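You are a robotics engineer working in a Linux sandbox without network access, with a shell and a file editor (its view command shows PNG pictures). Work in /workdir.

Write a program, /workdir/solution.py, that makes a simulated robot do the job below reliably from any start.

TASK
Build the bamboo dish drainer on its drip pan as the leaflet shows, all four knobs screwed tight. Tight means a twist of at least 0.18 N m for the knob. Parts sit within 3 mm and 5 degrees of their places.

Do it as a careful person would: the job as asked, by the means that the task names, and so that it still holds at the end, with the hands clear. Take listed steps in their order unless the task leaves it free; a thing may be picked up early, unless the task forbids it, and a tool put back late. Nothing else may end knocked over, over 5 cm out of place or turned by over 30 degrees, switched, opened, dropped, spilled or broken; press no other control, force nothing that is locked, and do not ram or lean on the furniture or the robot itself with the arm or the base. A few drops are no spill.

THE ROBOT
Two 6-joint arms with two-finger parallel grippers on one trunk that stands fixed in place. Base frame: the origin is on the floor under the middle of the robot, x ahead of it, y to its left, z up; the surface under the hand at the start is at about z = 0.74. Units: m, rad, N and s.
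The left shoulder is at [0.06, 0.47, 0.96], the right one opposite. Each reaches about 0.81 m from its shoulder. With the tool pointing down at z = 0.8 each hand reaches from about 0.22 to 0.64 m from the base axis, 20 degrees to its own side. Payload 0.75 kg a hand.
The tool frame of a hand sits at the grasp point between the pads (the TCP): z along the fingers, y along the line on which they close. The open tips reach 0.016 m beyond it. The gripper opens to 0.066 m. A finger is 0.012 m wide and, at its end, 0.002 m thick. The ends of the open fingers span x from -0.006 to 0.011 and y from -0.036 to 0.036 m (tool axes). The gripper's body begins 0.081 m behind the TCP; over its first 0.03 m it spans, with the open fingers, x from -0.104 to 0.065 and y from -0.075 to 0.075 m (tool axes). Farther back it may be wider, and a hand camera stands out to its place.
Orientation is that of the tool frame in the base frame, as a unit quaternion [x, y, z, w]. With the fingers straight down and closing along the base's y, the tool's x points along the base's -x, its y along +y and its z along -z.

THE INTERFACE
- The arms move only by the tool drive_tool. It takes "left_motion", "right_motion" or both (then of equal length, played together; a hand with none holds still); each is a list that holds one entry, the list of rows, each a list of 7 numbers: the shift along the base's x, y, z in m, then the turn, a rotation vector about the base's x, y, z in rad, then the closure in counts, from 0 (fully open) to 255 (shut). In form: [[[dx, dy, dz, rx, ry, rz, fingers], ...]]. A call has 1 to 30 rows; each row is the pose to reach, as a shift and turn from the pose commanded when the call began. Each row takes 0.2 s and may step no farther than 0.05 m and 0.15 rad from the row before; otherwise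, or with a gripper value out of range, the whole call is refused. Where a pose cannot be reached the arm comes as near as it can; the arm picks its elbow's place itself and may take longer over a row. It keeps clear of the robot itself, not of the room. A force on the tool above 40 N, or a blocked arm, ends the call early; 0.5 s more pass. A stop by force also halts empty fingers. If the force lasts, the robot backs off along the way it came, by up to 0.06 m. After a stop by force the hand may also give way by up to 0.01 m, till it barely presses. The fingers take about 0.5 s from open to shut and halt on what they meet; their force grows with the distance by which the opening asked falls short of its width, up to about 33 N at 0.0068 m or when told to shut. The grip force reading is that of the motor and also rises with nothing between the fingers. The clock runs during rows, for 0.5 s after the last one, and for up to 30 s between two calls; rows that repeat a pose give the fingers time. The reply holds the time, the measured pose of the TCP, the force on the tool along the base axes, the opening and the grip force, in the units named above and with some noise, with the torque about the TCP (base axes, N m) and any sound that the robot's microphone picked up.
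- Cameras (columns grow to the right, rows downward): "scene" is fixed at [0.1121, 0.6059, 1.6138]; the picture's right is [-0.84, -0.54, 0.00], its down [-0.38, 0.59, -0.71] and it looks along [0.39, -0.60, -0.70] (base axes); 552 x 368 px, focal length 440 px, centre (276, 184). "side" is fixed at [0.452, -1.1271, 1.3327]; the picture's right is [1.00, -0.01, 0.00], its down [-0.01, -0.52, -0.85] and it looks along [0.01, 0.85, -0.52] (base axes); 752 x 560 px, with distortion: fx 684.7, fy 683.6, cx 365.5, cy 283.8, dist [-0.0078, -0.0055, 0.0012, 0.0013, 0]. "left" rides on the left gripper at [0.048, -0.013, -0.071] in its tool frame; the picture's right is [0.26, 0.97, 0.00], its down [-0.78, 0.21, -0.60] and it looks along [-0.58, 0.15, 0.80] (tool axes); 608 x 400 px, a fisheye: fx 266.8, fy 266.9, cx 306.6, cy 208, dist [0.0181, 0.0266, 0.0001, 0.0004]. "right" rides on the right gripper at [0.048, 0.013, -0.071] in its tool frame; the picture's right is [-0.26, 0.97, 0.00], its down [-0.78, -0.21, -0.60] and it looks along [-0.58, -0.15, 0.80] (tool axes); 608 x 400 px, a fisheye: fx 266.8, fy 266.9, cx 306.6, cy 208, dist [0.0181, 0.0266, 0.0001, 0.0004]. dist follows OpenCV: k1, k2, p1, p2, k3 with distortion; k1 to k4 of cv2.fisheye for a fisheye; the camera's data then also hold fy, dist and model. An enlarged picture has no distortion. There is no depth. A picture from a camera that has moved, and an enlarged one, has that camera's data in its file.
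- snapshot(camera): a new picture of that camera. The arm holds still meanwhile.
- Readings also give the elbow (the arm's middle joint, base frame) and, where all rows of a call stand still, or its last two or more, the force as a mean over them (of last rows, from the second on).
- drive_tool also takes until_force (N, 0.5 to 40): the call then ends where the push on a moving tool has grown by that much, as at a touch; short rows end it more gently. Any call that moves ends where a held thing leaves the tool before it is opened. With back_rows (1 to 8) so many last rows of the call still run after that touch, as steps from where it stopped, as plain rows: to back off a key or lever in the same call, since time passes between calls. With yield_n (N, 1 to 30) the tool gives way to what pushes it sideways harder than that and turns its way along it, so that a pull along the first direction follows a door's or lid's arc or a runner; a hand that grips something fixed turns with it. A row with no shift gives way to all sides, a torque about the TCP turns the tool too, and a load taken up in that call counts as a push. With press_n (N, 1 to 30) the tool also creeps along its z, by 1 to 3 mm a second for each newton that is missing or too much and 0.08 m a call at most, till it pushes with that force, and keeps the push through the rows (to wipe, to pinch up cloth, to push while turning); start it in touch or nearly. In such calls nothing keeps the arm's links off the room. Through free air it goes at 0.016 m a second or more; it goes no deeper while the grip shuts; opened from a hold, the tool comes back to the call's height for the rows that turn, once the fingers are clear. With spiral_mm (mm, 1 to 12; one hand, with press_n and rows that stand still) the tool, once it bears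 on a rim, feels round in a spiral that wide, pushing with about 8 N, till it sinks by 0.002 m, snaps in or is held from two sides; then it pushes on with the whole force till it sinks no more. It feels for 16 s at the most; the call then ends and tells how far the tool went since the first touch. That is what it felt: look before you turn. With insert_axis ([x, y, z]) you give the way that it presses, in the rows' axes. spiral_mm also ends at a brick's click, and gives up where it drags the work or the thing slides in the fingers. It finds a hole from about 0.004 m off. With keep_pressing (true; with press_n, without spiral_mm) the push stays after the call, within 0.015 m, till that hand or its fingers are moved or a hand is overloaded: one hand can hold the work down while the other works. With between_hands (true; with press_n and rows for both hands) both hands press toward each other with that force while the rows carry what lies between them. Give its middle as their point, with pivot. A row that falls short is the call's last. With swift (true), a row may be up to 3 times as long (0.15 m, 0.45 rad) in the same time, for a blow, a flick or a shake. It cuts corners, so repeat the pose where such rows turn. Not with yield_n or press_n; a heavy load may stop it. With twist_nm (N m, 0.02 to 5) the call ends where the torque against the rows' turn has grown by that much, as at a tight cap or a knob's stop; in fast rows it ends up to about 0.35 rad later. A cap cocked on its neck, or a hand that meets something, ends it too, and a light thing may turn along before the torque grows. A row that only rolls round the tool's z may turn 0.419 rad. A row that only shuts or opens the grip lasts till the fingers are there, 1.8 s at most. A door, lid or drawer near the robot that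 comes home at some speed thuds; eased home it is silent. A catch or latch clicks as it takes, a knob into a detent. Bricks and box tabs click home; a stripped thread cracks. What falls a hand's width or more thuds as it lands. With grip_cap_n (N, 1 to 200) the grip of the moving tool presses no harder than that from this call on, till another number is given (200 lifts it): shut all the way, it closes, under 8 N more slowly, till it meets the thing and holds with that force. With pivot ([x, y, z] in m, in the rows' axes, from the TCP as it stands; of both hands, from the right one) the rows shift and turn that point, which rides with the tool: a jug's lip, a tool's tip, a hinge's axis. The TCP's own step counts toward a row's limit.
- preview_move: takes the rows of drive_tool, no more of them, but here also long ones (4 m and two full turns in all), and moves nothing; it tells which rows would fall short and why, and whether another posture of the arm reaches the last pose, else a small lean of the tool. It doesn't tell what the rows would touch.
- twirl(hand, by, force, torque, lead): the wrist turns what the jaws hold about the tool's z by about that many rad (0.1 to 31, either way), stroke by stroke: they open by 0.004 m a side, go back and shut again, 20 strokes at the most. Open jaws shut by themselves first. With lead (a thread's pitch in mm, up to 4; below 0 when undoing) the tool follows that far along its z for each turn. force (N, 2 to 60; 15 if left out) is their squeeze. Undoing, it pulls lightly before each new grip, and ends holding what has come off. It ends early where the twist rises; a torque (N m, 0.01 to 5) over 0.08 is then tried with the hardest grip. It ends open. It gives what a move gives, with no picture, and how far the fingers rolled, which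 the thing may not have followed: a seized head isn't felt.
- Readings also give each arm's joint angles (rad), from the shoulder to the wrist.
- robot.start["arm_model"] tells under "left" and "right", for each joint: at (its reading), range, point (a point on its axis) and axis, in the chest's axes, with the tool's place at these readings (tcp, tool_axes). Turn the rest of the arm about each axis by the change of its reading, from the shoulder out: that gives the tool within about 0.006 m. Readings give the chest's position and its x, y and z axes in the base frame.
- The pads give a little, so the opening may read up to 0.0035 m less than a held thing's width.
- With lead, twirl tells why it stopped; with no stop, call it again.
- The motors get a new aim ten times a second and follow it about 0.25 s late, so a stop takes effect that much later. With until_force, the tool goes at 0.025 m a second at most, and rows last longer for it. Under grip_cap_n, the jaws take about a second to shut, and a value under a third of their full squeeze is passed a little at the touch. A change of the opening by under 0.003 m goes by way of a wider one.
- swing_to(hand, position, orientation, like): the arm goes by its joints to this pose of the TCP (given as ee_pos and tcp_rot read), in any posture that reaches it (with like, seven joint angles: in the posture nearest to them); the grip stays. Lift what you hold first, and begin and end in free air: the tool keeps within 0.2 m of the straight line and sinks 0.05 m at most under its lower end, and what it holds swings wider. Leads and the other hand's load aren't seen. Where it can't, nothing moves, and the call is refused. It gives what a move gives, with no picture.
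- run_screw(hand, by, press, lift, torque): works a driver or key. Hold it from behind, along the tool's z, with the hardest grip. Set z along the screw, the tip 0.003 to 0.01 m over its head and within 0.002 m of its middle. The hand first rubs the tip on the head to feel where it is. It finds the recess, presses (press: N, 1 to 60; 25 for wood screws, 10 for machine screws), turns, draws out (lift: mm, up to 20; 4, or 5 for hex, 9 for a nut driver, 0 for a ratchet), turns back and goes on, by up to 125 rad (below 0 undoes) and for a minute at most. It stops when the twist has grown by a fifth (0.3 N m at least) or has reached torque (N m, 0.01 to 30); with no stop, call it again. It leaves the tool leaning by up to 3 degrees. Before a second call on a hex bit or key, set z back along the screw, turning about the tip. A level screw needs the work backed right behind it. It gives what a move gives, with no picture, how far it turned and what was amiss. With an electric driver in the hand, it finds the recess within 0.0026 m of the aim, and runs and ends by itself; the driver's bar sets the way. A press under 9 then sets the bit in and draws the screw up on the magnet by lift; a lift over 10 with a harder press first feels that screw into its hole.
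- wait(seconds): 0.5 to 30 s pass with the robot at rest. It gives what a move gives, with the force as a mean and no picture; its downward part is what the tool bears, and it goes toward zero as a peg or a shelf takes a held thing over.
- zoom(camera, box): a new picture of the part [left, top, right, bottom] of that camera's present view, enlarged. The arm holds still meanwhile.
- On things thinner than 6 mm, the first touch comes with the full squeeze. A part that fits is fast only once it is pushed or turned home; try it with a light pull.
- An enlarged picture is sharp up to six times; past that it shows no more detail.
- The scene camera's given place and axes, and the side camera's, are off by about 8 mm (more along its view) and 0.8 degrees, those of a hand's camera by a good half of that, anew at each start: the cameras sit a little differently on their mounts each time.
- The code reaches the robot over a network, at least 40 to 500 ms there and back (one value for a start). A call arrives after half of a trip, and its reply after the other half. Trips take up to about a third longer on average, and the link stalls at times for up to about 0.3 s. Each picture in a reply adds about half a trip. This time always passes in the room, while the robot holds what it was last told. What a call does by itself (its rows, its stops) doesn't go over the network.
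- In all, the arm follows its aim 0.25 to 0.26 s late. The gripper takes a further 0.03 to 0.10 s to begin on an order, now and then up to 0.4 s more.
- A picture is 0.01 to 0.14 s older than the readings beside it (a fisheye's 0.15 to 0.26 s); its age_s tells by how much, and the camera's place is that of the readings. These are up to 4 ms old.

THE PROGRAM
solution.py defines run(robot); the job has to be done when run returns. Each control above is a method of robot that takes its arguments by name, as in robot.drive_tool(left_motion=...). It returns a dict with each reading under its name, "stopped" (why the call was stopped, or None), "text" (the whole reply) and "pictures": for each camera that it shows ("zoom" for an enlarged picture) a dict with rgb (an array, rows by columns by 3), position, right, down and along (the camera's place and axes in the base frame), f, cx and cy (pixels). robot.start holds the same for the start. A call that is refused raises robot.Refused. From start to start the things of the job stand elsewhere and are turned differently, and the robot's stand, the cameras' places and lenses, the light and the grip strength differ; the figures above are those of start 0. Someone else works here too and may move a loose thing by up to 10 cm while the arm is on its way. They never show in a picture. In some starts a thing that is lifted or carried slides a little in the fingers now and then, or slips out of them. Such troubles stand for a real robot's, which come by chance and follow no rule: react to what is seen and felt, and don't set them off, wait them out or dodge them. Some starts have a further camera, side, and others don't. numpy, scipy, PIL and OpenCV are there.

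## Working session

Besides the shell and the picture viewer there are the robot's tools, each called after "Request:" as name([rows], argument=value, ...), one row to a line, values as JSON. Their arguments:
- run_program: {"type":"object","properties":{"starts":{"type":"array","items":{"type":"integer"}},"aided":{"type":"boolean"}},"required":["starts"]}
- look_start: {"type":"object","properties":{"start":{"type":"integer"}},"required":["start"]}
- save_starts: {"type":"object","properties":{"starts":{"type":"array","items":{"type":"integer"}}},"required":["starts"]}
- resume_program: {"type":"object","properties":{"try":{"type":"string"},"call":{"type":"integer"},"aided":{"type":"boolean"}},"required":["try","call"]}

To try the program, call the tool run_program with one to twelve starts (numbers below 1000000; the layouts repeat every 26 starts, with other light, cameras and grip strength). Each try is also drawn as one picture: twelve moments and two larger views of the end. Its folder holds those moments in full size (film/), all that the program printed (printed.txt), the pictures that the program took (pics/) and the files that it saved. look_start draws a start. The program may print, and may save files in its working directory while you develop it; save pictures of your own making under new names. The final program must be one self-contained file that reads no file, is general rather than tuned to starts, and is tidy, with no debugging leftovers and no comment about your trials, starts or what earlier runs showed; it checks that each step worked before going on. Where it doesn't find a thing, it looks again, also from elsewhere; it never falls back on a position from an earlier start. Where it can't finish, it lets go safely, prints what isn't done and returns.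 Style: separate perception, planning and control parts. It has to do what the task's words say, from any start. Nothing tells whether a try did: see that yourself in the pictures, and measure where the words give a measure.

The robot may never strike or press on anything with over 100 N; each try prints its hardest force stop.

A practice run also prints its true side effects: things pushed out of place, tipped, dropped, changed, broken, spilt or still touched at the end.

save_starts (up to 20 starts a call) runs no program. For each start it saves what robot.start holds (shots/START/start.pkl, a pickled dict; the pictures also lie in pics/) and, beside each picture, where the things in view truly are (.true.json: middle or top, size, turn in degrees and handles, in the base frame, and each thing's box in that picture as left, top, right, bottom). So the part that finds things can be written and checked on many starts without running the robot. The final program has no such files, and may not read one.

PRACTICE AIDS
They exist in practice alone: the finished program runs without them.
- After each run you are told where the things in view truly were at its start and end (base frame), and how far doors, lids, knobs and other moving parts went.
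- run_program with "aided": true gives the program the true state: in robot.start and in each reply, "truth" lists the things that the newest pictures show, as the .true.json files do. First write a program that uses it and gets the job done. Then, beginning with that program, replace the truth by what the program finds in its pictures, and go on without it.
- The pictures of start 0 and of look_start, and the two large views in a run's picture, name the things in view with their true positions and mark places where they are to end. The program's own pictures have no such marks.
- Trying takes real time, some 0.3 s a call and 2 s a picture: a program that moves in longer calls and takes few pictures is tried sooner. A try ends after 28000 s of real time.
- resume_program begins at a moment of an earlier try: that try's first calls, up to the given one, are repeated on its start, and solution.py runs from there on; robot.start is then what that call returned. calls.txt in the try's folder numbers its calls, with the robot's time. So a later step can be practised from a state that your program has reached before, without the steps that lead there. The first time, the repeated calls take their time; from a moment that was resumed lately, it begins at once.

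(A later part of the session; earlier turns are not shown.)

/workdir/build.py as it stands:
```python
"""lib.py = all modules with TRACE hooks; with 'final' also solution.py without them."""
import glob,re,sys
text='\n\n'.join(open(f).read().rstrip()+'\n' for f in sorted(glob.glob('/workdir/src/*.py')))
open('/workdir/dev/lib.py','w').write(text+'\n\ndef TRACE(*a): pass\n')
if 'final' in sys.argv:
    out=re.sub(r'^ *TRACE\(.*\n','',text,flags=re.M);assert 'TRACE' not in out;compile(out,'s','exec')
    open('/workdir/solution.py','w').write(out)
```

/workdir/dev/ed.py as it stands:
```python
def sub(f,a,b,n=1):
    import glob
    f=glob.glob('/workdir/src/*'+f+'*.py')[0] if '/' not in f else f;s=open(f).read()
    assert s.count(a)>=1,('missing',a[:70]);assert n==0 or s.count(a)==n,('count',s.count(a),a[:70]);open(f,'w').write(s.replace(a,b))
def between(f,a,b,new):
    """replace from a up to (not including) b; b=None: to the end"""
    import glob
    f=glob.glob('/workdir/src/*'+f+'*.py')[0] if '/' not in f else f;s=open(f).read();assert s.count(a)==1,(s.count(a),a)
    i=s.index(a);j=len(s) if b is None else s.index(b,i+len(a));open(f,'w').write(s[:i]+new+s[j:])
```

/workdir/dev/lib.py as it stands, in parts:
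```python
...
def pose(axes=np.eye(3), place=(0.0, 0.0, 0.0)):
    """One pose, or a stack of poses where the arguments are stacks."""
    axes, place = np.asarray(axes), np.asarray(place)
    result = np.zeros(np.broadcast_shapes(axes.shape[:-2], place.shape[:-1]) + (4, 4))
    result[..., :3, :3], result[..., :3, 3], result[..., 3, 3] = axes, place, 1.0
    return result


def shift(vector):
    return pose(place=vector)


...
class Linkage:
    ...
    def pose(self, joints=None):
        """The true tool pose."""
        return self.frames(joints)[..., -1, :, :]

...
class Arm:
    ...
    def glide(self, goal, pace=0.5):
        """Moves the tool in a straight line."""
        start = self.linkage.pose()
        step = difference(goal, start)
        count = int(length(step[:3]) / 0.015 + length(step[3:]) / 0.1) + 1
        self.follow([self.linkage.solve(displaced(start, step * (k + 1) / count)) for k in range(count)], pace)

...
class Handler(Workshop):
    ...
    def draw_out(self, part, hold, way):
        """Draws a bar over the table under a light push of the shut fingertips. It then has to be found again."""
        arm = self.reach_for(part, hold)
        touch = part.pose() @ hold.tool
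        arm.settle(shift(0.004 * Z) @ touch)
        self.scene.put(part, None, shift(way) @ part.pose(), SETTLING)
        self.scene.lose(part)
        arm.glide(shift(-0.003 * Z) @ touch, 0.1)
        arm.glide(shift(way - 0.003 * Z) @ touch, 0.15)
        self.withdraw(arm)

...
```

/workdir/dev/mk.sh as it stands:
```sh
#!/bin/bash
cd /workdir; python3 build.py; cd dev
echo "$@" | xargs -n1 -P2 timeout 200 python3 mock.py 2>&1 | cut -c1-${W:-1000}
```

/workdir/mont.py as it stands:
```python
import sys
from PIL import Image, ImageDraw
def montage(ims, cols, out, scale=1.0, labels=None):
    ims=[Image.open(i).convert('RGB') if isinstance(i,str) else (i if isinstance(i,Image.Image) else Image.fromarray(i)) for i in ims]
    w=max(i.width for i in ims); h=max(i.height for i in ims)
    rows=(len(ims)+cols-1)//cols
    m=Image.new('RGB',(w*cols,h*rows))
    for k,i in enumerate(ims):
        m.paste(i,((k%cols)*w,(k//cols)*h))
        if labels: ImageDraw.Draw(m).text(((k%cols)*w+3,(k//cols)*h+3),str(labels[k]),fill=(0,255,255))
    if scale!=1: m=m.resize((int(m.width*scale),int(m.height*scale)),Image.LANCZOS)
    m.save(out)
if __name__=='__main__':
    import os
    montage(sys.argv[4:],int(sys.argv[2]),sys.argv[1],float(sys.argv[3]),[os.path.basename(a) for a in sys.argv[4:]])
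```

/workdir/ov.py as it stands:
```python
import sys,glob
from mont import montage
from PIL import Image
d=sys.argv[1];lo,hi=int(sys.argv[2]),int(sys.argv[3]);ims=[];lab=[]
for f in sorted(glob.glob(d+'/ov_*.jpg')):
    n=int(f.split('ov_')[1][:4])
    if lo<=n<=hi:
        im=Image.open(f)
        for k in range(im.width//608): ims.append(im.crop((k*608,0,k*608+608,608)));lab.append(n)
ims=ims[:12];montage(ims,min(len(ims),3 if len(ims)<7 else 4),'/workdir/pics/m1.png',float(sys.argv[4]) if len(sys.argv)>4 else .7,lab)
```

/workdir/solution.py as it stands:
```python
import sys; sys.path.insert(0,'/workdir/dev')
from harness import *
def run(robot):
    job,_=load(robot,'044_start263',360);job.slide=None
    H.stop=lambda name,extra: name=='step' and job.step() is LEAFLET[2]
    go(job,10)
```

```bash
cd /workdir && grep -vE "SAVED|lowered|sighted|seated" runs/046_start263/log.txt | cut -c1-130 | head -30; head -14 runs/046_start263/moves.txt | cut -c1-150; python3 ov.py runs/046_start263 360 385 0.5
```

```text
[360] OP pick slat (0.56,0.17,-178) L1/12 t 0 real 434 cpu 3
[362]    look pa:30/100 sl:52/100 sl:59/100
[372]    look pa:129/70 ra:120/87 fr:37/89 fr:169/94 sl:71/94 sl:78/97 sl:86/97 sl:213/75 kn:54/100 kn:53/100 kn:52/100
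[372]     hunt slat 0.93 212/69 [557.1 185.8 747.8] -178 [-0.0 0.0 1.0]
[372]     hunt slat 0.93 211/66 [557.1 185.8 748.1] -178 [0.0 0.0 1.0]
[372]     hunt slat 0.92 210/67 [557.3 185.7 748.1] 1 [-0.0 -0.0 1.0]
[372]     hunt slat 0.92 190/73 [557.2 183.1 745.5] -178 [-0.0 1.0 -0.0]
[372]     hunt slat 0.91 190/74 [557.5 183.3 746.1] -178 [-0.0 1.0 0.0]
[372]     hunt slat 0.87 181/68 [556.6 183.3 745.4] 1 [0.0 1.0 0.0]
[372]     hunt slat 0.94 240/63 [557.2 183.1 747.3] -178 [-0.0 -0.0 -1.0]
[372]     hunt slat 0.94 242/69 [557.2 184.1 748.7] -178 [0.0 0.0 -1.0]
[372]     hunt slat 0.92 241/57 [558.1 184.6 747.6] -178 [-0.0 -0.0 -1.0]
[376]     recapture slat 378/95
[376]     side slat [-0.0 1.0 0.0] 378/95
[376]     side slat [-0.0 0.0 -1.0] 386/64
[376]     side slat [-0.0 -1.0 -0.0] 383/76
[376]     side slat [-0.0 -0.0 1.0] 360/49
[376] OP pick slat (0.56,0.18,-178) L32/90 t 610 real 474 cpu 8
[378]    look sl:155/100 sl:139/87
[382]    closed 0.015 0.016
[383]     SHORT 0.5485
[383] OP leg slat (0.55,0.18,-178) ('(0.40,0.01,0)', False, 'R32/24') t 624 real 490 cpu 8
[387]    look pa:51/66 bl:19/100 ra:54/95 fr:107/96 fr:139/96 sl:13/94 sl:101/89 sl:280/72 sl:168/100 sl:44/100 kn:27/100 kn:28/89
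[394]    closed 0.0112 0.012
[396] OP leg slat (0.40,0.01,0) ('(0.48,-0.02,-90)', 1, None) t 648 real 519 cpu 9
[401]    look pa:77/68 fr:81/97 fr:76/92 sl:117/97 sl:197/95 sl:215/97 sl:241/100 sl:76/78
[406]    look pa:163/81 bl:24/100 fr:74/81 fr:179/98 sl:125/91 sl:222/91 sl:143/94 sl:256/97 sl:35/100 kn:28/92 pe:14/77
[414]    look pa:153/75 bl:20/95 fr:65/67e15 fr:177/97 sl:102/100 sl:187/92 sl:166/100 sl:255/94 sl:36/100 kn:30/96
[416]     SHORT 0.5458
[418]    look pa:158/77 bl:25/95 fr:136/79 fr:176/97 sl:125/94 sl:218/96 sl:179/100 sl:263/96 sl:38/100 kn:30/96 pe:14/95
361 l 16 [134.4 212.5 -34.0 48.8 22.5 1613.4] 255 [558.9 170.0 829.2] [1.3, -0.2, 2.5] [0.02, 0.15, 0.01] 0.0
363 l 3 [-6.6 1.6 -43.5 -14.3 19.4 5.1] 255 [550.3 170.9 786.2] [-0.2, -0.6, 2.4] [0.08, 0.03, 0.03] 0.0
364 l 2 [4.4 -1.1 -6.4 -0.0 -0.0 0.0] 255 [551.2 171.7 776.5] [-7.6, 3.8, 2.2] [-0.02, -0.07, 0.01] 0.0
365 l 4 [-2.7 -0.1 -10.9 8.2 -6.0 -9.2] 255 [554.0 172.0 772.2] [1.0, -0.9, 6.5] [0.07, 0.13, 0.04] 0.0
366 l 7 [1.5 29.2 8.6 -15.3 -10.0 10.9] 255 [546.7 203.0 760.3] [8.0, -4.6, -3.3] [0.09, 0.12, 0.03] 0.0
367 l 3 [1.4 -0.9 33.5 -3.6 -5.0 -0.6] 255 [546.9 203.0 787.9] [0.0, -0.3, -2.6] [-0.06, -0.11, -0.01] 0.0
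368 r 17 [59.2 -457.0 193.8 521.5 357.6 -1872.4] 135 [335.4 -524.8 1060.8] [4.6, -1.1, 0.8] [-0.07, -0.16, -0.01] 0.0308
369 l 7 [-102.7 32.5 229.3 -375.9 -89.8 -395.2] 255 [458.3 234.8 1034.4] [4.8, -3.1, 1.0] [0.01, -0.12, 0.01] 0.0
371 l 11 [131.8 225.8 55.3 -586.7 772.6 947.9] 255 [584.6 459.7 1090.1] [-8.6, -2.8, -2.9] [0.02, -0.07, 0.09] 0.0
373 l 10 [-94.8 -283.9 -240.5 786.6 -158.5 -127.1] 255 [484.4 174.2 841.7] [6.0, -3.3, -1.7] [0.02, 0.15, 0.02] 0.0
375 l 21 [8.1 -7.4 5.1 -450.2 1550.3 2177.0] 255 [494.2 166.5 855.3] [-3.0, 1.2, 0.6] [0.04, -0.07, 0.04] 0.0
377 l 26 [85.0 19.2 -52.0 -5.5 1425.6 2675.2] 145 [581.2 188.1 805.6] [1.0, -0.3, 1.5] [0.05, 0.13, 0.04] 0.028
379 l 3 [2.5 -3.3 -28.3 -0.6 -3.7 -0.3] 145 [580.5 188.4 774.1] [-6.9, 4.8, 1.6] [0.02, 0.12, 0.03] 0.028
380 l 3 [-0.2 -1.6 -14.5 0.0 0.0 -0.0] 145 [580.9 185.8 761.4] [-7.6, 5.5, 4.4] [-0.01, 0.15, 0.0] 0.0278
```

View /workdir/pics/m1.png

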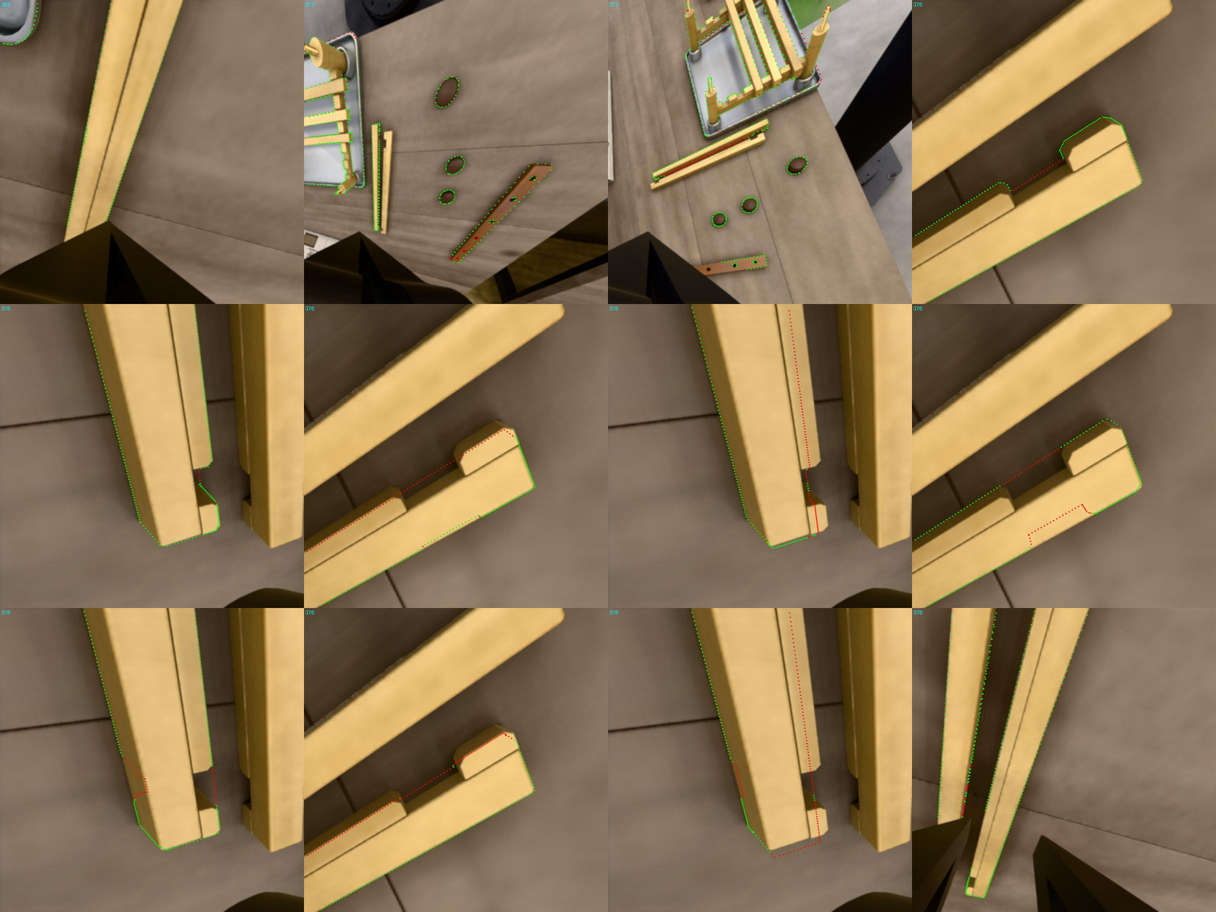

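```bash
cd /workdir/dev && python3 - <<'EOF'
from ed import *
sub('i_handling','''        arm.glide(shift(-0.003 * Z) @ touch, 0.1)
        arm.glide(shift(way - 0.003 * Z) @ touch, 0.15)
''','''        arm.glide(shift(-0.004 * Z) @ touch, 0.1)
        arm.glide(shift(way) @ arm.linkage.pose(), 0.15)
''')
EOF
cd .. && python3 build.py
```

```text
(no output)
```

Request:
resume_program(try="044_start263", call=360, aided=true)

```text
start 263: the program ran to its end; ended at 723 s after 99 calls; force stops 0; side effects: none; picture: runs/047_start263/film.png
truly, at the start (base frame, m): drip pan middle [0.561, -0.089, 0.753], turned -87.0 degrees; end frame middle [0.595, -0.334, 0.75], turned -81.0 degrees; end frame middle [0.613, -0.491, 0.75], turned -86.0 degrees; slat middle [0.536, 0.083, 0.748], turned 1.0 degrees; slat middle [0.582, 0.122, 0.748], turned 3.0 degrees; slat middle [0.55, 0.162, 0.748], turned 0.0 degrees; slat middle [0.629, 0.207, 0.748], turned -3.0 degrees; slat middle [0.55, 0.246, 0.748], turned 0.0 degrees; four-peg rail middle [0.611, 0.433, 0.747], turned 178.0 degrees; long peg middle [0.419, -0.317, 0.803], turned -77.0 degrees; long peg middle [0.428, -0.358, 0.803], turned -77.0 degrees; long peg middle [0.438, -0.399, 0.803], turned -77.0 degrees; long peg middle [0.447, -0.44, 0.803], turned -77.0 degrees; three-peg rail middle [0.398, -0.085, 0.747], turned -90.0 degrees; short peg middle [0.383, -0.347, 0.786], turned -77.0 degrees; short peg middle [0.392, -0.388, 0.786], turned -77.0 degrees
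truly, at the end (base frame, m): drip pan middle [0.415, -0.018, 0.753], turned -90.0 degrees; end frame middle [0.416, 0.097, 0.8], turned 90.0 degrees; end frame middle [0.414, -0.133, 0.8], turned 89.0 degrees; slat middle [0.474, -0.019, 0.793], turned -91.0 degrees; slat middle [0.415, -0.018, 0.793], turned -91.0 degrees; slat middle [0.445, -0.019, 0.793], turned -91.0 degrees; slat middle [0.386, -0.018, 0.793], turned -91.0 degrees; slat middle [0.355, -0.017, 0.793], turned -91.0 degrees; four-peg rail middle [0.611, 0.433, 0.747], turned 178.0 degrees; long peg middle [0.419, -0.317, 0.803], turned -77.0 degrees; long peg middle [0.428, -0.358, 0.803], turned -77.0 degrees; long peg middle [0.438, -0.399, 0.803], turned -77.0 degrees; long peg middle [0.447, -0.44, 0.803], turned -77.0 degrees; three-peg rail middle [0.477, -0.567, 0.747], turned -28.0 degrees; short peg middle [0.383, -0.347, 0.786], turned -77.0 degrees; short peg middle [0.392, -0.388, 0.786], turned -77.0 degrees
```

```bash
cd /workdir && grep -E "OP|side|SETB" runs/047_start263/log.txt | cut -c1-110 | head -12; sed -n 3,6p runs/047_start263/moves.txt | cut -c1-130
python3 build.py final && python3 -m pyflakes solution.py 2>&1 | head; awk 'length>135' solution.py | wc -l; cd dev; W=90 timeout 500 ./mk.sh 6 3 | tail -4
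```

```text
[360] OP pick slat (0.56,0.17,-178) L1/12 t 0 real 4 cpu 4
[378]     side slat [0.0 0.0 -1.0] 410/83
[378]     side slat [0.0 -1.0 -0.0] 405/59
[378]     side slat [0.0 -0.0 1.0] 381/99
[378]     side slat [0.0 1.0 0.0] 409/58
[378] OP pick slat (0.56,0.19,179) L27/24 t 612 real 39 cpu 9
[385] OP leg slat (0.56,0.19,179) ('(0.45,-0.02,89)', 0, None) t 627 real 50 cpu 9
[410] OP pick slat (0.55,0.16,1) L32/12 t 661 real 90 cpu 12
[419] OP leg slat (0.54,0.16,1) ('(0.55,0.26,44)', False, None) t 675 real 99 cpu 12
[428] OP pick slat (0.54,0.26,44) L2/24 t 685 real 108 cpu 13
[438] OP leg slat (0.54,0.26,45) ('(0.48,-0.02,-90)', 0, None) t 696 real 115 cpu 13
364 l 2 [2.5 3.5 -10.3 -0.0 -0.0 0.0] 255 [551.5 172.7 776.6] [1.5, -2.3, 2.7] [0.08, 0.08, 0.03] 0.0
365 l 2 [1.2 -5.0 3.1 -0.0 -0.0 -0.0] 255 [550.8 173.4 774.8] [-5.6, 4.5, 0.7] [-0.05, -0.08, -0.03] 0.0
366 l 2 [1.1 -1.8 1.4 -0.0 -0.0 0.0] 255 [551.3 171.2 775.5] [-7.4, 4.5, 1.6] [-0.05, -0.09, -0.07] 0.0
367 l 4 [0.2 4.4 -10.8 -1.5 -10.3 -0.1] 255 [553.7 167.9 772.0] [2.0, -2.3, 10.5] [0.06, 0.19, 0.05] 0.0
python3.13: No module named pyflakes
0
3 calls 498 pics 228 t 997 cpu 74 DONE  slat:L2/12>(0.52,0.28,-179) knob:R1/0>(0.57,-0.39,
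6 calls 491 pics 228 t 943 cpu 79 DONE  knob:R1/0>(0.40,-0.26,7) knob:L2/0>(0.38,0.26,80) 
```

Request:
run_program(starts=[312,314,317,319,320,322,323,326,327,328,332,334])

```text
start 312: the program ran to its end; ended at 2048 s after 1165 calls; force stops 0; side effects: none; picture: runs/048_start312/film.png
truly, at the start (base frame, m): drip pan middle [0.656, -0.141, 0.753], turned -90.0 degrees; end frame middle [0.61, -0.385, 0.75], turned -97.0 degrees; end frame middle [0.614, -0.557, 0.75], turned -108.0 degrees; slat middle [0.574, 0.032, 0.748], turned 2.0 degrees; slat middle [0.618, 0.072, 0.748], turned 1.0 degrees; slat middle [0.512, 0.115, 0.748], turned -2.0 degrees; slat middle [0.606, 0.154, 0.748], turned 0.0 degrees; slat middle [0.683, 0.239, 0.748], turned -7.0 degrees; four-peg rail middle [0.732, 0.345, 0.747], turned 166.0 degrees; long peg middle [0.45, -0.346, 0.803], turned -90.0 degrees; long peg middle [0.451, -0.388, 0.803], turned -90.0 degrees; long peg middle [0.451, -0.43, 0.803], turned -90.0 degrees; long peg middle [0.451, -0.472, 0.803], turned -90.0 degrees; three-peg rail middle [0.45, -0.154, 0.747], turned -95.0 degrees; short peg middle [0.408, -0.367, 0.786], turned -90.0 degrees; short peg middle [0.409, -0.409, 0.786], turned -90.0 degrees
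truly, at the end (base frame, m): drip pan middle [0.483, 0.057, 0.753], turned -81.0 degrees; end frame middle [0.465, 0.17, 0.8], turned 99.0 degrees; end frame middle [0.501, -0.056, 0.8], turned -81.0 degrees; slat middle [0.453, 0.052, 0.793], turned -81.0 degrees; slat middle [0.513, 0.062, 0.793], turned -81.0 degrees; slat middle [0.483, 0.057, 0.793], turned -81.0 degrees; slat middle [0.424, 0.048, 0.793], turned -81.0 degrees; slat middle [0.542, 0.067, 0.793], turned -81.0 degrees; four-peg rail middle [0.567, 0.07, 0.839], turned 99.0 degrees; long peg middle [0.579, -0.007, 0.889], turned -14.0 degrees; long peg middle [0.571, 0.044, 0.889], turned 2.0 degrees; long peg middle [0.563, 0.096, 0.889], turned 37.0 degrees; long peg middle [0.555, 0.147, 0.889], turned 136.0 degrees; three-peg rail middle [0.4, 0.044, 0.839], turned -81.0 degrees; short peg middle [0.41, -0.02, 0.872], turned 54.0 degrees; short peg middle [0.389, 0.108, 0.872], turned -127.0 degrees
The drainer is built and its four knobs are tight.

start 314: the program ran to its end; ended at 1685 s after 1015 calls; force stops 0; side effects: none; picture: runs/048_start314/film.png
truly, at the start (base frame, m): drip pan middle [0.541, -0.16, 0.753], turned -96.0 degrees; end frame middle [0.554, -0.39, 0.75], turned -94.0 degrees; end frame middle [0.618, -0.562, 0.75], turned -91.0 degrees; slat middle [0.523, 0.027, 0.748], turned -3.0 degrees; slat middle [0.506, 0.07, 0.748], turned 0.0 degrees; slat middle [0.514, 0.108, 0.748], turned 4.0 degrees; slat middle [0.509, 0.153, 0.748], turned -3.0 degrees; slat middle [0.503, 0.195, 0.748], turned 2.0 degrees; four-peg rail middle [0.413, 0.328, 0.747], turned 18.0 degrees; long peg middle [0.385, -0.41, 0.803], turned -97.0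 degrees; long peg middle [0.38, -0.451, 0.803], turned -97.0 degrees; long peg middle [0.375, -0.493, 0.803], turned -97.0 degrees; long peg middle [0.37, -0.535, 0.803], turned -97.0 degrees; three-peg rail middle [0.333, -0.074, 0.747], turned -92.0 degrees; short peg middle [0.341, -0.425, 0.786], turned -97.0 degrees; short peg middle [0.336, -0.467, 0.786], turned -97.0 degrees
truly, at the end (base frame, m): drip pan middle [0.374, -0.073, 0.753], turned -86.0 degrees; end frame middle [0.366, 0.042, 0.8], turned 94.0 degrees; end frame middle [0.382, -0.187, 0.8], turned 94.0 degrees; slat middle [0.345, -0.074, 0.793], turned -86.0 degrees; slat middle [0.374, -0.072, 0.793], turned -86.0 degrees; slat middle [0.434, -0.068, 0.793], turned -86.0 degrees; slat middle [0.404, -0.07, 0.793], turned -86.0 degrees; slat middle [0.315, -0.076, 0.793], turned -86.0 degrees; four-peg rail middle [0.458, -0.066, 0.839], turned 94.0 degrees; long peg middle [0.464, -0.144, 0.889], turned 161.0 degrees; long peg middle [0.46, -0.092, 0.889], turned -176.0 degrees; long peg middle [0.456, -0.04, 0.889], turned 72.0 degrees; long peg middle [0.453, 0.012, 0.889], turned -108.0 degrees; three-peg rail middle [0.289, -0.078, 0.839], turned -86.0 degrees; short peg middle [0.289, -0.078, 0.872], turned 49.0 degrees; short peg middle [0.294, -0.143, 0.872], turned -41.0 degrees
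The drainer is built and its four knobs are tight.

start 317: the program ran to its end; ended at 2333 s after 1146 calls; force stops 0; side effects: none; picture: runs/048_start317/film.png
truly, at the start (base frame, m): drip pan middle [0.582, -0.092, 0.753], turned 174.0 degrees; end frame middle [0.588, -0.308, 0.75], turned -92.0 degrees; end frame middle [0.569, -0.495, 0.75], turned -61.0 degrees; slat middle [0.552, 0.101, 0.748], turned 170.0 degrees; slat middle [0.326, -0.051, 0.748], turned -91.0 degrees; slat middle [0.494, 0.161, 0.748], turned 0.0 degrees; slat middle [0.506, 0.205, 0.748], turned 1.0 degrees; slat middle [0.55, 0.246, 0.748], turned 0.0 degrees; four-peg rail middle [0.685, 0.337, 0.747], turned 13.0 degrees; long peg middle [0.415, -0.338, 0.803], turned -88.0 degrees; long peg middle [0.416, -0.38, 0.803], turned -88.0 degrees; long peg middle [0.418, -0.422, 0.803], turned -88.0 degrees; long peg middle [0.42, -0.464, 0.803], turned -88.0 degrees; three-peg rail middle [0.374, -0.162, 0.747], turned 85.0 degrees; short peg middle [0.374, -0.36, 0.786], turned -88.0 degrees; short peg middle [0.375, -0.402, 0.786], turned -88.0 degrees
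truly, at the end (base frame, m): drip pan middle [0.457, 0.079, 0.753], turned -173.0 degrees; end frame middle [0.344, 0.065, 0.8], turned 7.0 degrees; end frame middle [0.572, 0.093, 0.8], turned 7.0 degrees; slat middle [0.454, 0.109, 0.793], turned -173.0 degrees; slat middle [0.45, 0.139, 0.793], turned 7.0 degrees; slat middle [0.465, 0.02, 0.793], turned -173.0 degrees; slat middle [0.461, 0.05, 0.793], turned -173.0 degrees; slat middle [0.458, 0.08, 0.793], turned -173.0 degrees; four-peg rail middle [0.467, -0.005, 0.839], turned -173.0 degrees; long peg middle [0.493, -0.002, 0.889], turned 29.0 degrees; long peg middle [0.545, 0.005, 0.889], turned -128.0 degrees; long peg middle [0.39, -0.014, 0.889], turned -150.0 degrees; long peg middle [0.441, -0.008, 0.889], turned -148.0 degrees; three-peg rail middle [0.447, 0.163, 0.839], turned -173.0 degrees; short peg middle [0.382, 0.155, 0.872], turned -128.0 degrees; short peg middle [0.447, 0.164, 0.872], turned -127.0 degrees
The drainer is built and its four knobs are tight.

start 319: the program ran to its end; ended at 1859 s after 1056 calls; force stops 0; side effects: none; picture: runs/048_start319/film.png
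truly, at the start (base frame, m): drip pan middle [0.622, -0.099, 0.753], turned -93.0 degrees; end frame middle [0.658, -0.34, 0.75], turned -91.0 degrees; end frame middle [0.675, -0.52, 0.75], turned -81.0 degrees; slat middle [0.595, 0.077, 0.748], turned 1.0 degrees; slat middle [0.584, 0.115, 0.748], turned -1.0 degrees; slat middle [0.685, 0.181, 0.748], turned -10.0 degrees; slat middle [0.705, 0.387, 0.748], turned -168.0 degrees; slat middle [0.6, 0.246, 0.748], turned 0.0 degrees; four-peg rail middle [0.615, 0.298, 0.747], turned 5.0 degrees; long peg middle [0.474, -0.285, 0.803], turned -79.0 degrees; long peg middle [0.482, -0.326, 0.803], turned -79.0 degrees; long peg middle [0.49, -0.367, 0.803], turned -79.0 degrees; long peg middle [0.498, -0.408, 0.803], turned -79.0 degrees; three-peg rail middle [0.458, -0.1, 0.747], turned -90.0 degrees; short peg middle [0.437, -0.314, 0.786], turned -79.0 degrees; short peg middle [0.445, -0.355, 0.786], turned -79.0 degrees
truly, at the end (base frame, m): drip pan middle [0.488, 0.05, 0.753], turned -79.0 degrees; end frame middle [0.466, 0.163, 0.8], turned 101.0 degrees; end frame middle [0.51, -0.063, 0.8], turned -79.0 degrees; slat middle [0.488, 0.05, 0.793], turned -79.0 degrees; slat middle [0.458, 0.044, 0.793], turned -79.0 degrees; slat middle [0.517, 0.056, 0.793], turned -79.0 degrees; slat middle [0.546, 0.062, 0.793], turned 101.0 degrees; slat middle [0.429, 0.038, 0.793], turned -79.0 degrees; four-peg rail middle [0.57, 0.066, 0.839], turned -79.0 degrees; long peg middle [0.566, 0.091, 0.889], turned -12.0 degrees; long peg middle [0.556, 0.143, 0.889], turned -158.0 degrees; long peg middle [0.576, 0.041, 0.889], turned -124.0 degrees; long peg middle [0.585, -0.011, 0.889], turned -100.0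 degrees; three-peg rail middle [0.405, 0.034, 0.839], turned -79.0 degrees; short peg middle [0.417, -0.031, 0.872], turned 64.0 degrees; short peg middle [0.393, 0.097, 0.872], turned 56.0 degrees
The drainer is built and its four knobs are tight.

start 320: the program ran to its end; ended at 2578 s after 1265 calls; force stops 0; side effects: none; picture: runs/048_start320/film.png
truly, at the start (base frame, m): drip pan middle [0.597, -0.047, 0.753], turned -93.0 degrees; end frame middle [0.634, -0.296, 0.75], turned -90.0 degrees; end frame middle [0.66, -0.47, 0.75], turned -104.0 degrees; slat middle [0.604, 0.135, 0.748], turned 1.0 degrees; slat middle [0.606, 0.17, 0.748], turned 0.0 degrees; slat middle [0.603, 0.205, 0.748], turned 2.0 degrees; slat middle [0.674, 0.262, 0.748], turned 1.0 degrees; slat middle [0.618, 0.337, 0.748], turned 5.0 degrees; four-peg rail middle [0.613, 0.442, 0.747], turned 173.0 degrees; long peg middle [0.499, -0.309, 0.803], turned -105.0 degrees; long peg middle [0.488, -0.35, 0.803], turned -105.0 degrees; long peg middle [0.477, -0.39, 0.803], turned -105.0 degrees; long peg middle [0.466, -0.431, 0.803], turned -105.0 degrees; three-peg rail middle [0.388, -0.098, 0.747], turned 95.0 degrees; short peg middle [0.453, -0.319, 0.786], turned -105.0 degrees; short peg middle [0.442, -0.359, 0.786], turned -105.0 degrees
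truly, at the end (base frame, m): drip pan middle [0.48, 0.06, 0.753], turned -82.0 degrees; end frame middle [0.463, 0.174, 0.8], turned 98.0 degrees; end frame middle [0.496, -0.054, 0.8], turned -82.0 degrees; slat middle [0.509, 0.064, 0.793], turned -82.0 degrees; slat middle [0.45, 0.055, 0.793], turned -82.0 degrees; slat middle [0.42, 0.051, 0.793], turned -82.0 degrees; slat middle [0.479, 0.06, 0.793], turned -82.0 degrees; slat middle [0.539, 0.068, 0.793], turned -82.0 degrees; four-peg rail middle [0.563, 0.072, 0.839], turned 98.0 degrees; long peg middle [0.567, 0.046, 0.889], turned -36.0 degrees; long peg middle [0.574, -0.006, 0.889], turned -148.0 degrees; long peg middle [0.559, 0.097, 0.889], turned -139.0 degrees; long peg middle [0.552, 0.149, 0.889], turned 155.0 degrees; three-peg rail middle [0.395, 0.048, 0.839], turned 98.0 degrees; short peg middle [0.387, 0.112, 0.872], turned 63.0 degrees; short peg middle [0.404, -0.016, 0.872], turned -171.0 degrees
The drainer is built and its four knobs are tight.

start 322: the program ran to its end; ended at 1738 s after 1034 calls; force stops 0; side effects: none; picture: runs/048_start322/film.png
truly, at the start (base frame, m): drip pan middle [0.593, -0.101, 0.753], turned -100.0 degrees; end frame middle [0.58, -0.344, 0.75], turned -88.0 degrees; end frame middle [0.608, -0.529, 0.75], turned -66.0 degrees; slat middle [0.55, 0.078, 0.748], turned 0.0 degrees; slat middle [0.599, 0.121, 0.748], turned 3.0 degrees; slat middle [0.545, 0.164, 0.748], turned 2.0 degrees; slat middle [0.559, 0.201, 0.748], turned -2.0 degrees; slat middle [0.607, 0.244, 0.748], turned 4.0 degrees; four-peg rail middle [0.556, 0.403, 0.747], turned -60.0 degrees; long peg middle [0.415, -0.364, 0.803], turned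 -79.0 degrees; long peg middle [0.423, -0.406, 0.803], turned -79.0 degrees; long peg middle [0.43, -0.447, 0.803], turned -79.0 degrees; long peg middle [0.438, -0.488, 0.803], turned -79.0 degrees; three-peg rail middle [0.412, -0.085, 0.747], turned -93.0 degrees; short peg middle [0.377, -0.393, 0.786], turned -79.0 degrees; short peg middle [0.385, -0.434, 0.786], turned -79.0 degrees
truly, at the end (base frame, m): drip pan middle [0.411, -0.011, 0.753], turned -91.0 degrees; end frame middle [0.413, 0.104, 0.8], turned 89.0 degrees; end frame middle [0.409, -0.126, 0.8], turned 89.0 degrees; slat middle [0.44, -0.011, 0.793], turned -91.0 degrees; slat middle [0.351, -0.01, 0.793], turned -91.0 degrees; slat middle [0.47, -0.012, 0.793], turned 89.0 degrees; slat middle [0.381, -0.01, 0.793], turned -91.0 degrees; slat middle [0.41, -0.01, 0.793], turned -91.0 degrees; four-peg rail middle [0.495, -0.012, 0.839], turned -91.0 degrees; long peg middle [0.493, -0.09, 0.889], turned -159.0 degrees; long peg middle [0.494, -0.038, 0.889], turned 67.0 degrees; long peg middle [0.495, 0.014, 0.889], turned 43.0 degrees; long peg middle [0.497, 0.066, 0.889], turned -135.0 degrees; three-peg rail middle [0.327, -0.009, 0.839], turned 89.0 degrees; short peg middle [0.327, -0.009, 0.872], turned -158.0 degrees; short peg middle [0.327, 0.056, 0.872], turned 89.0 degrees
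The drainer is built and its four knobs are tight.

start 323: the program ran to its end; ended at 2159 s after 1075 calls; force stops 0; side effects: none; picture: runs/048_start323/film.png
truly, at the start (base frame, m): drip pan middle [0.599, -0.098, 0.753], turned -94.0 degrees; end frame middle [0.562, -0.335, 0.75], turned -100.0 degrees; end frame middle [0.692, -0.497, 0.75], turned -82.0 degrees; slat middle [0.55, 0.078, 0.748], turned 0.0 degrees; slat middle [0.504, 0.121, 0.748], turned 3.0 degrees; slat middle [0.55, 0.166, 0.748], turned 1.0 degrees; slat middle [0.479, 0.209, 0.748], turned -3.0 degrees; slat middle [0.545, 0.254, 0.748], turned 0.0 degrees; four-peg rail middle [0.655, 0.295, 0.747], turned -180.0 degrees; long peg middle [0.407, -0.34, 0.803], turned -88.0 degrees; long peg middle [0.408, -0.382, 0.803], turned -88.0 degrees; long peg middle [0.409, -0.424, 0.803], turned -88.0 degrees; long peg middle [0.411, -0.466, 0.803], turned -88.0 degrees; three-peg rail middle [0.383, -0.129, 0.747], turned 106.0 degrees; short peg middle [0.365, -0.362, 0.786], turned -88.0 degrees; short peg middle [0.367, -0.404, 0.786], turned -88.0 degrees
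truly, at the end (base frame, m): drip pan middle [0.416, -0.009, 0.753], turned -93.0 degrees; end frame middle [0.41, -0.124, 0.8], turned 87.0 degrees; end frame middle [0.422, 0.106, 0.8], turned 87.0 degrees; slat middle [0.386, -0.007, 0.793], turned -93.0 degrees; slat middle [0.356, -0.006, 0.793], turned -93.0 degrees; slat middle [0.476, -0.012, 0.793], turned -93.0 degrees; slat middle [0.416, -0.009, 0.793], turned -93.0 degrees; slat middle [0.446, -0.01, 0.793], turned -93.0 degrees; four-peg rail middle [0.501, -0.012, 0.839], turned 87.0 degrees; long peg middle [0.5, -0.039, 0.889], turned 40.0 degrees; long peg middle [0.504, 0.065, 0.889], turned -136.0 degrees; long peg middle [0.497, -0.09, 0.889], turned -160.0 degrees; long peg middle [0.502, 0.013, 0.889], turned -137.0 degrees; three-peg rail middle [0.332, -0.005, 0.839], turned -93.0 degrees; short peg middle [0.329, -0.069, 0.872], turned 65.0 degrees; short peg middle [0.332, -0.005, 0.872], turned 109.0 degrees
The drainer is built and its four knobs are tight.

start 326: the program ran to its end; ended at 1866 s after 1164 calls; force stops 0; side effects: none; picture: runs/048_start326/film.png
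truly, at the start (base frame, m): drip pan middle [0.625, -0.057, 0.753], turned -94.0 degrees; end frame middle [0.649, -0.284, 0.75], turned -85.0 degrees; end frame middle [0.725, -0.462, 0.75], turned -82.0 degrees; slat middle [0.564, 0.121, 0.748], turned -4.0 degrees; slat middle [0.6, 0.181, 0.748], turned -1.0 degrees; slat middle [0.6, 0.212, 0.748], turned 0.0 degrees; slat middle [0.59, 0.466, 0.748], turned -175.0 degrees; slat middle [0.548, 0.333, 0.748], turned 0.0 degrees; four-peg rail middle [0.618, 0.379, 0.747], turned 180.0 degrees; long peg middle [0.499, -0.319, 0.803], turned -109.0 degrees; long peg middle [0.485, -0.359, 0.803], turned -109.0 degrees; long peg middle [0.472, -0.398, 0.803], turned -109.0 degrees; long peg middle [0.459, -0.438, 0.803], turned -109.0 degrees; three-peg rail middle [0.421, -0.091, 0.747], turned -83.0 degrees; short peg middle [0.452, -0.325, 0.786], turned -109.0 degrees; short peg middle [0.439, -0.365, 0.786], turned -109.0 degrees
truly, at the end (base frame, m): drip pan middle [0.487, 0.069, 0.753], turned -81.0 degrees; end frame middle [0.504, -0.044, 0.8], turned -81.0 degrees; end frame middle [0.47, 0.183, 0.8], turned 98.0 degrees; slat middle [0.546, 0.079, 0.793], turned -81.0 degrees; slat middle [0.457, 0.066, 0.793], turned -82.0 degrees; slat middle [0.428, 0.061, 0.793], turned -81.0 degrees; slat middle [0.487, 0.07, 0.793], turned 99.0 degrees; slat middle [0.516, 0.075, 0.793], turned 98.0 degrees; four-peg rail middle [0.57, 0.083, 0.839], turned 98.0 degrees; long peg middle [0.574, 0.057, 0.889], turned -35.0 degrees; long peg middle [0.558, 0.16, 0.889], turned -2.0 degrees; long peg middle [0.566, 0.109, 0.889], turned -149.0 degrees; long peg middle [0.581, 0.005, 0.889], turned -149.0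 degrees; three-peg rail middle [0.403, 0.057, 0.839], turned 99.0 degrees; short peg middle [0.412, -0.007, 0.872], turned 31.0 degrees; short peg middle [0.393, 0.122, 0.872], turned -14.0 degrees
The drainer is built and its four knobs are tight.

start 327: the program ran to its end; ended at 1961 s after 1009 calls; force stops 0; side effects: none; picture: runs/048_start327/film.png
truly, at the start (base frame, m): drip pan middle [0.554, -0.099, 0.753], turned -90.0 degrees; end frame middle [0.576, -0.328, 0.75], turned -90.0 degrees; end frame middle [0.647, -0.483, 0.75], turned -88.0 degrees; slat middle [0.5, 0.083, 0.748], turned -2.0 degrees; slat middle [0.506, 0.12, 0.748], turned 0.0 degrees; slat middle [0.552, 0.151, 0.748], turned 1.0 degrees; slat middle [0.457, 0.411, 0.748], turned -171.0 degrees; slat middle [0.555, 0.236, 0.748], turned -2.0 degrees; four-peg rail middle [0.497, 0.315, 0.747], turned -170.0 degrees; long peg middle [0.402, -0.354, 0.803], turned -102.0 degrees; long peg middle [0.393, -0.395, 0.803], turned -102.0 degrees; long peg middle [0.384, -0.436, 0.803], turned -102.0 degrees; long peg middle [0.375, -0.478, 0.803], turned -102.0 degrees; three-peg rail middle [0.39, -0.16, 0.747], turned -99.0 degrees; short peg middle [0.356, -0.366, 0.786], turned -102.0 degrees; short peg middle [0.348, -0.407, 0.786], turned -102.0 degrees
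truly, at the end (base frame, m): drip pan middle [0.371, -0.041, 0.753], turned -94.0 degrees; end frame middle [0.364, -0.156, 0.8], turned 86.0 degrees; end frame middle [0.379, 0.074, 0.8], turned 86.0 degrees; slat middle [0.431, -0.046, 0.793], turned 86.0 degrees; slat middle [0.401, -0.044, 0.793], turned -94.0 degrees; slat middle [0.371, -0.042, 0.793], turned -94.0 degrees; slat middle [0.311, -0.037, 0.793], turned -94.0 degrees; slat middle [0.341, -0.039, 0.793], turned -94.0 degrees; four-peg rail middle [0.455, -0.047, 0.839], turned 86.0 degrees; long peg middle [0.45, -0.125, 0.889], turned 153.0 degrees; long peg middle [0.454, -0.073, 0.889], turned 41.0 degrees; long peg middle [0.457, -0.021, 0.889], turned 41.0 degrees; long peg middle [0.461, 0.031, 0.889], turned 41.0 degrees; three-peg rail middle [0.286, -0.036, 0.839], turned -94.0 degrees; short peg middle [0.282, -0.1, 0.872], turned -14.0 degrees; short peg middle [0.286, -0.036, 0.872], turned 63.0 degrees
The drainer is built and its four knobs are tight.

start 328: the program ran to its end; ended at 1747 s after 1075 calls; force stops 0; side effects: none; picture: runs/048_start328/film.png
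truly, at the start (base frame, m): drip pan middle [0.616, -0.109, 0.753], turned -89.0 degrees; end frame middle [0.704, -0.34, 0.75], turned -95.0 degrees; end frame middle [0.629, -0.528, 0.75], turned -107.0 degrees; slat middle [0.613, 0.081, 0.748], turned -3.0 degrees; slat middle [0.605, 0.126, 0.748], turned 4.0 degrees; slat middle [0.6, 0.162, 0.748], turned 0.0 degrees; slat middle [0.63, 0.209, 0.748], turned -179.0 degrees; slat middle [0.675, 0.249, 0.748], turned 0.0 degrees; four-peg rail middle [0.607, 0.308, 0.747], turned -3.0 degrees; long peg middle [0.482, -0.297, 0.803], turned -97.0 degrees; long peg middle [0.477, -0.339, 0.803], turned -97.0 degrees; long peg middle [0.472, -0.38, 0.803], turned -97.0 degrees; long peg middle [0.467, -0.422, 0.803], turned -97.0 degrees; three-peg rail middle [0.413, -0.077, 0.747], turned -107.0 degrees; short peg middle [0.438, -0.313, 0.786], turned -97.0 degrees; short peg middle [0.433, -0.354, 0.786], turned -97.0 degrees
truly, at the end (base frame, m): drip pan middle [0.484, 0.037, 0.753], turned -75.0 degrees; end frame middle [0.513, -0.074, 0.8], turned 105.0 degrees; end frame middle [0.455, 0.149, 0.8], turned 104.0 degrees; slat middle [0.513, 0.045, 0.793], turned 105.0 degrees; slat middle [0.426, 0.023, 0.793], turned -76.0 degrees; slat middle [0.542, 0.053, 0.793], turned -76.0 degrees; slat middle [0.455, 0.03, 0.793], turned 104.0 degrees; slat middle [0.484, 0.038, 0.793], turned -76.0 degrees; four-peg rail middle [0.566, 0.059, 0.839], turned -76.0 degrees; long peg middle [0.559, 0.084, 0.889], turned -32.0 degrees; long peg middle [0.546, 0.135, 0.889], turned -135.0 degrees; long peg middle [0.584, -0.017, 0.889], turned -120.0 degrees; long peg middle [0.572, 0.033, 0.889], turned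 14.0 degrees; three-peg rail middle [0.402, 0.016, 0.839], turned -76.0 degrees; short peg middle [0.418, -0.047, 0.872], turned 150.0 degrees; short peg middle [0.402, 0.016, 0.872], turned 59.0 degrees
The drainer is built and its four knobs are tight.

start 332: the program ran to its end; ended at 1942 s after 1048 calls; force stops 0; side effects: none; picture: runs/048_start332/film.png
truly, at the start (base frame, m): drip pan middle [0.565, -0.219, 0.753], turned -92.0 degrees; end frame middle [0.562, -0.438, 0.75], turned -88.0 degrees; end frame middle [0.576, -0.605, 0.75], turned -93.0 degrees; slat middle [0.497, -0.034, 0.748], turned 0.0 degrees; slat middle [0.517, 0.03, 0.748], turned 0.0 degrees; slat middle [0.553, 0.062, 0.748], turned 1.0 degrees; slat middle [0.481, 0.095, 0.748], turned 0.0 degrees; slat middle [0.542, 0.137, 0.748], turned 4.0 degrees; four-peg rail middle [0.598, 0.313, 0.747], turned 168.0 degrees; long peg middle [0.421, -0.446, 0.803], turned -103.0 degrees; long peg middle [0.412, -0.487, 0.803], turned -103.0 degrees; long peg middle [0.403, -0.528, 0.803], turned -103.0 degrees; long peg middle [0.394, -0.569, 0.803], turned -103.0 degrees; three-peg rail middle [0.381, -0.22, 0.747], turned 73.0 degrees; short peg middle [0.376, -0.457, 0.786], turned -103.0 degrees; short peg middle [0.367, -0.498, 0.786], turned -103.0 degrees
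truly, at the end (base frame, m): drip pan middle [0.417, 0.002, 0.753], turned -90.0 degrees; end frame middle [0.416, 0.117, 0.8], turned 90.0 degrees; end frame middle [0.417, -0.113, 0.8], turned 90.0 degrees; slat middle [0.356, 0.003, 0.793], turned 90.0 degrees; slat middle [0.446, 0.003, 0.793], turned -90.0 degrees; slat middle [0.476, 0.003, 0.793], turned -90.0 degrees; slat middle [0.416, 0.002, 0.793], turned -90.0 degrees; slat middle [0.386, 0.003, 0.793], turned -90.0 degrees; four-peg rail middle [0.501, 0.002, 0.839], turned 90.0 degrees; long peg middle [0.501, -0.076, 0.889], turned 46.0 degrees; long peg middle [0.501, 0.028, 0.889], turned 45.0 degrees; long peg middle [0.501, -0.024, 0.889], turned 46.0 degrees; long peg middle [0.501, 0.08, 0.889], turned 46.0 degrees; three-peg rail middle [0.332, 0.001, 0.839], turned -89.0 degrees; short peg middle [0.333, -0.064, 0.872], turned 179.0 degrees; short peg middle [0.332, 0.002, 0.872], turned 90.0 degrees
The drainer is built and its four knobs are tight.

start 334: the program ran to its end; ended at 1914 s after 1143 calls; force stops 0; side effects: none; picture: runs/048_start334/film.png
truly, at the start (base frame, m): drip pan middle [0.608, -0.168, 0.753], turned -90.0 degrees; end frame middle [0.642, -0.403, 0.75], turned -89.0 degrees; end frame middle [0.69, -0.569, 0.75], turned -95.0 degrees; slat middle [0.595, 0.0, 0.748], turned 2.0 degrees; slat middle [0.572, 0.076, 0.748], turned 0.0 degrees; slat middle [0.616, 0.11, 0.748], turned 178.0 degrees; slat middle [0.621, 0.154, 0.748], turned -1.0 degrees; slat middle [0.57, 0.203, 0.748], turned 2.0 degrees; four-peg rail middle [0.616, 0.344, 0.747], turned -54.0 degrees; long peg middle [0.481, -0.404, 0.803], turned -96.0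 degrees; long peg middle [0.477, -0.446, 0.803], turned -96.0 degrees; long peg middle [0.473, -0.488, 0.803], turned -96.0 degrees; long peg middle [0.468, -0.529, 0.803], turned -96.0 degrees; three-peg rail middle [0.431, -0.184, 0.747], turned -99.0 degrees; short peg middle [0.438, -0.421, 0.786], turned -96.0 degrees; short peg middle [0.433, -0.462, 0.786], turned -96.0 degrees
truly, at the end (base frame, m): drip pan middle [0.479, 0.068, 0.753], turned -80.0 degrees; end frame middle [0.459, 0.181, 0.8], turned 100.0 degrees; end frame middle [0.498, -0.045, 0.8], turned -80.0 degrees; slat middle [0.419, 0.057, 0.793], turned -80.0 degrees; slat middle [0.478, 0.068, 0.793], turned -80.0 degrees; slat middle [0.448, 0.062, 0.793], turned 100.0 degrees; slat middle [0.537, 0.078, 0.793], turned -80.0 degrees; slat middle [0.508, 0.073, 0.793], turned -80.0 degrees; four-peg rail middle [0.562, 0.082, 0.839], turned -80.0 degrees; long peg middle [0.575, 0.005, 0.889], turned -125.0 degrees; long peg middle [0.566, 0.056, 0.889], turned 9.0 degrees; long peg middle [0.557, 0.108, 0.889], turned -140.0 degrees; long peg middle [0.548, 0.159, 0.889], turned -159.0 degrees; three-peg rail middle [0.395, 0.053, 0.839], turned 100.0 degrees; short peg middle [0.383, 0.117, 0.872], turned 31.0 degrees; short peg middle [0.394, 0.053, 0.872], turned -130.0 degrees
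The drainer is built and its four knobs are tight.
```

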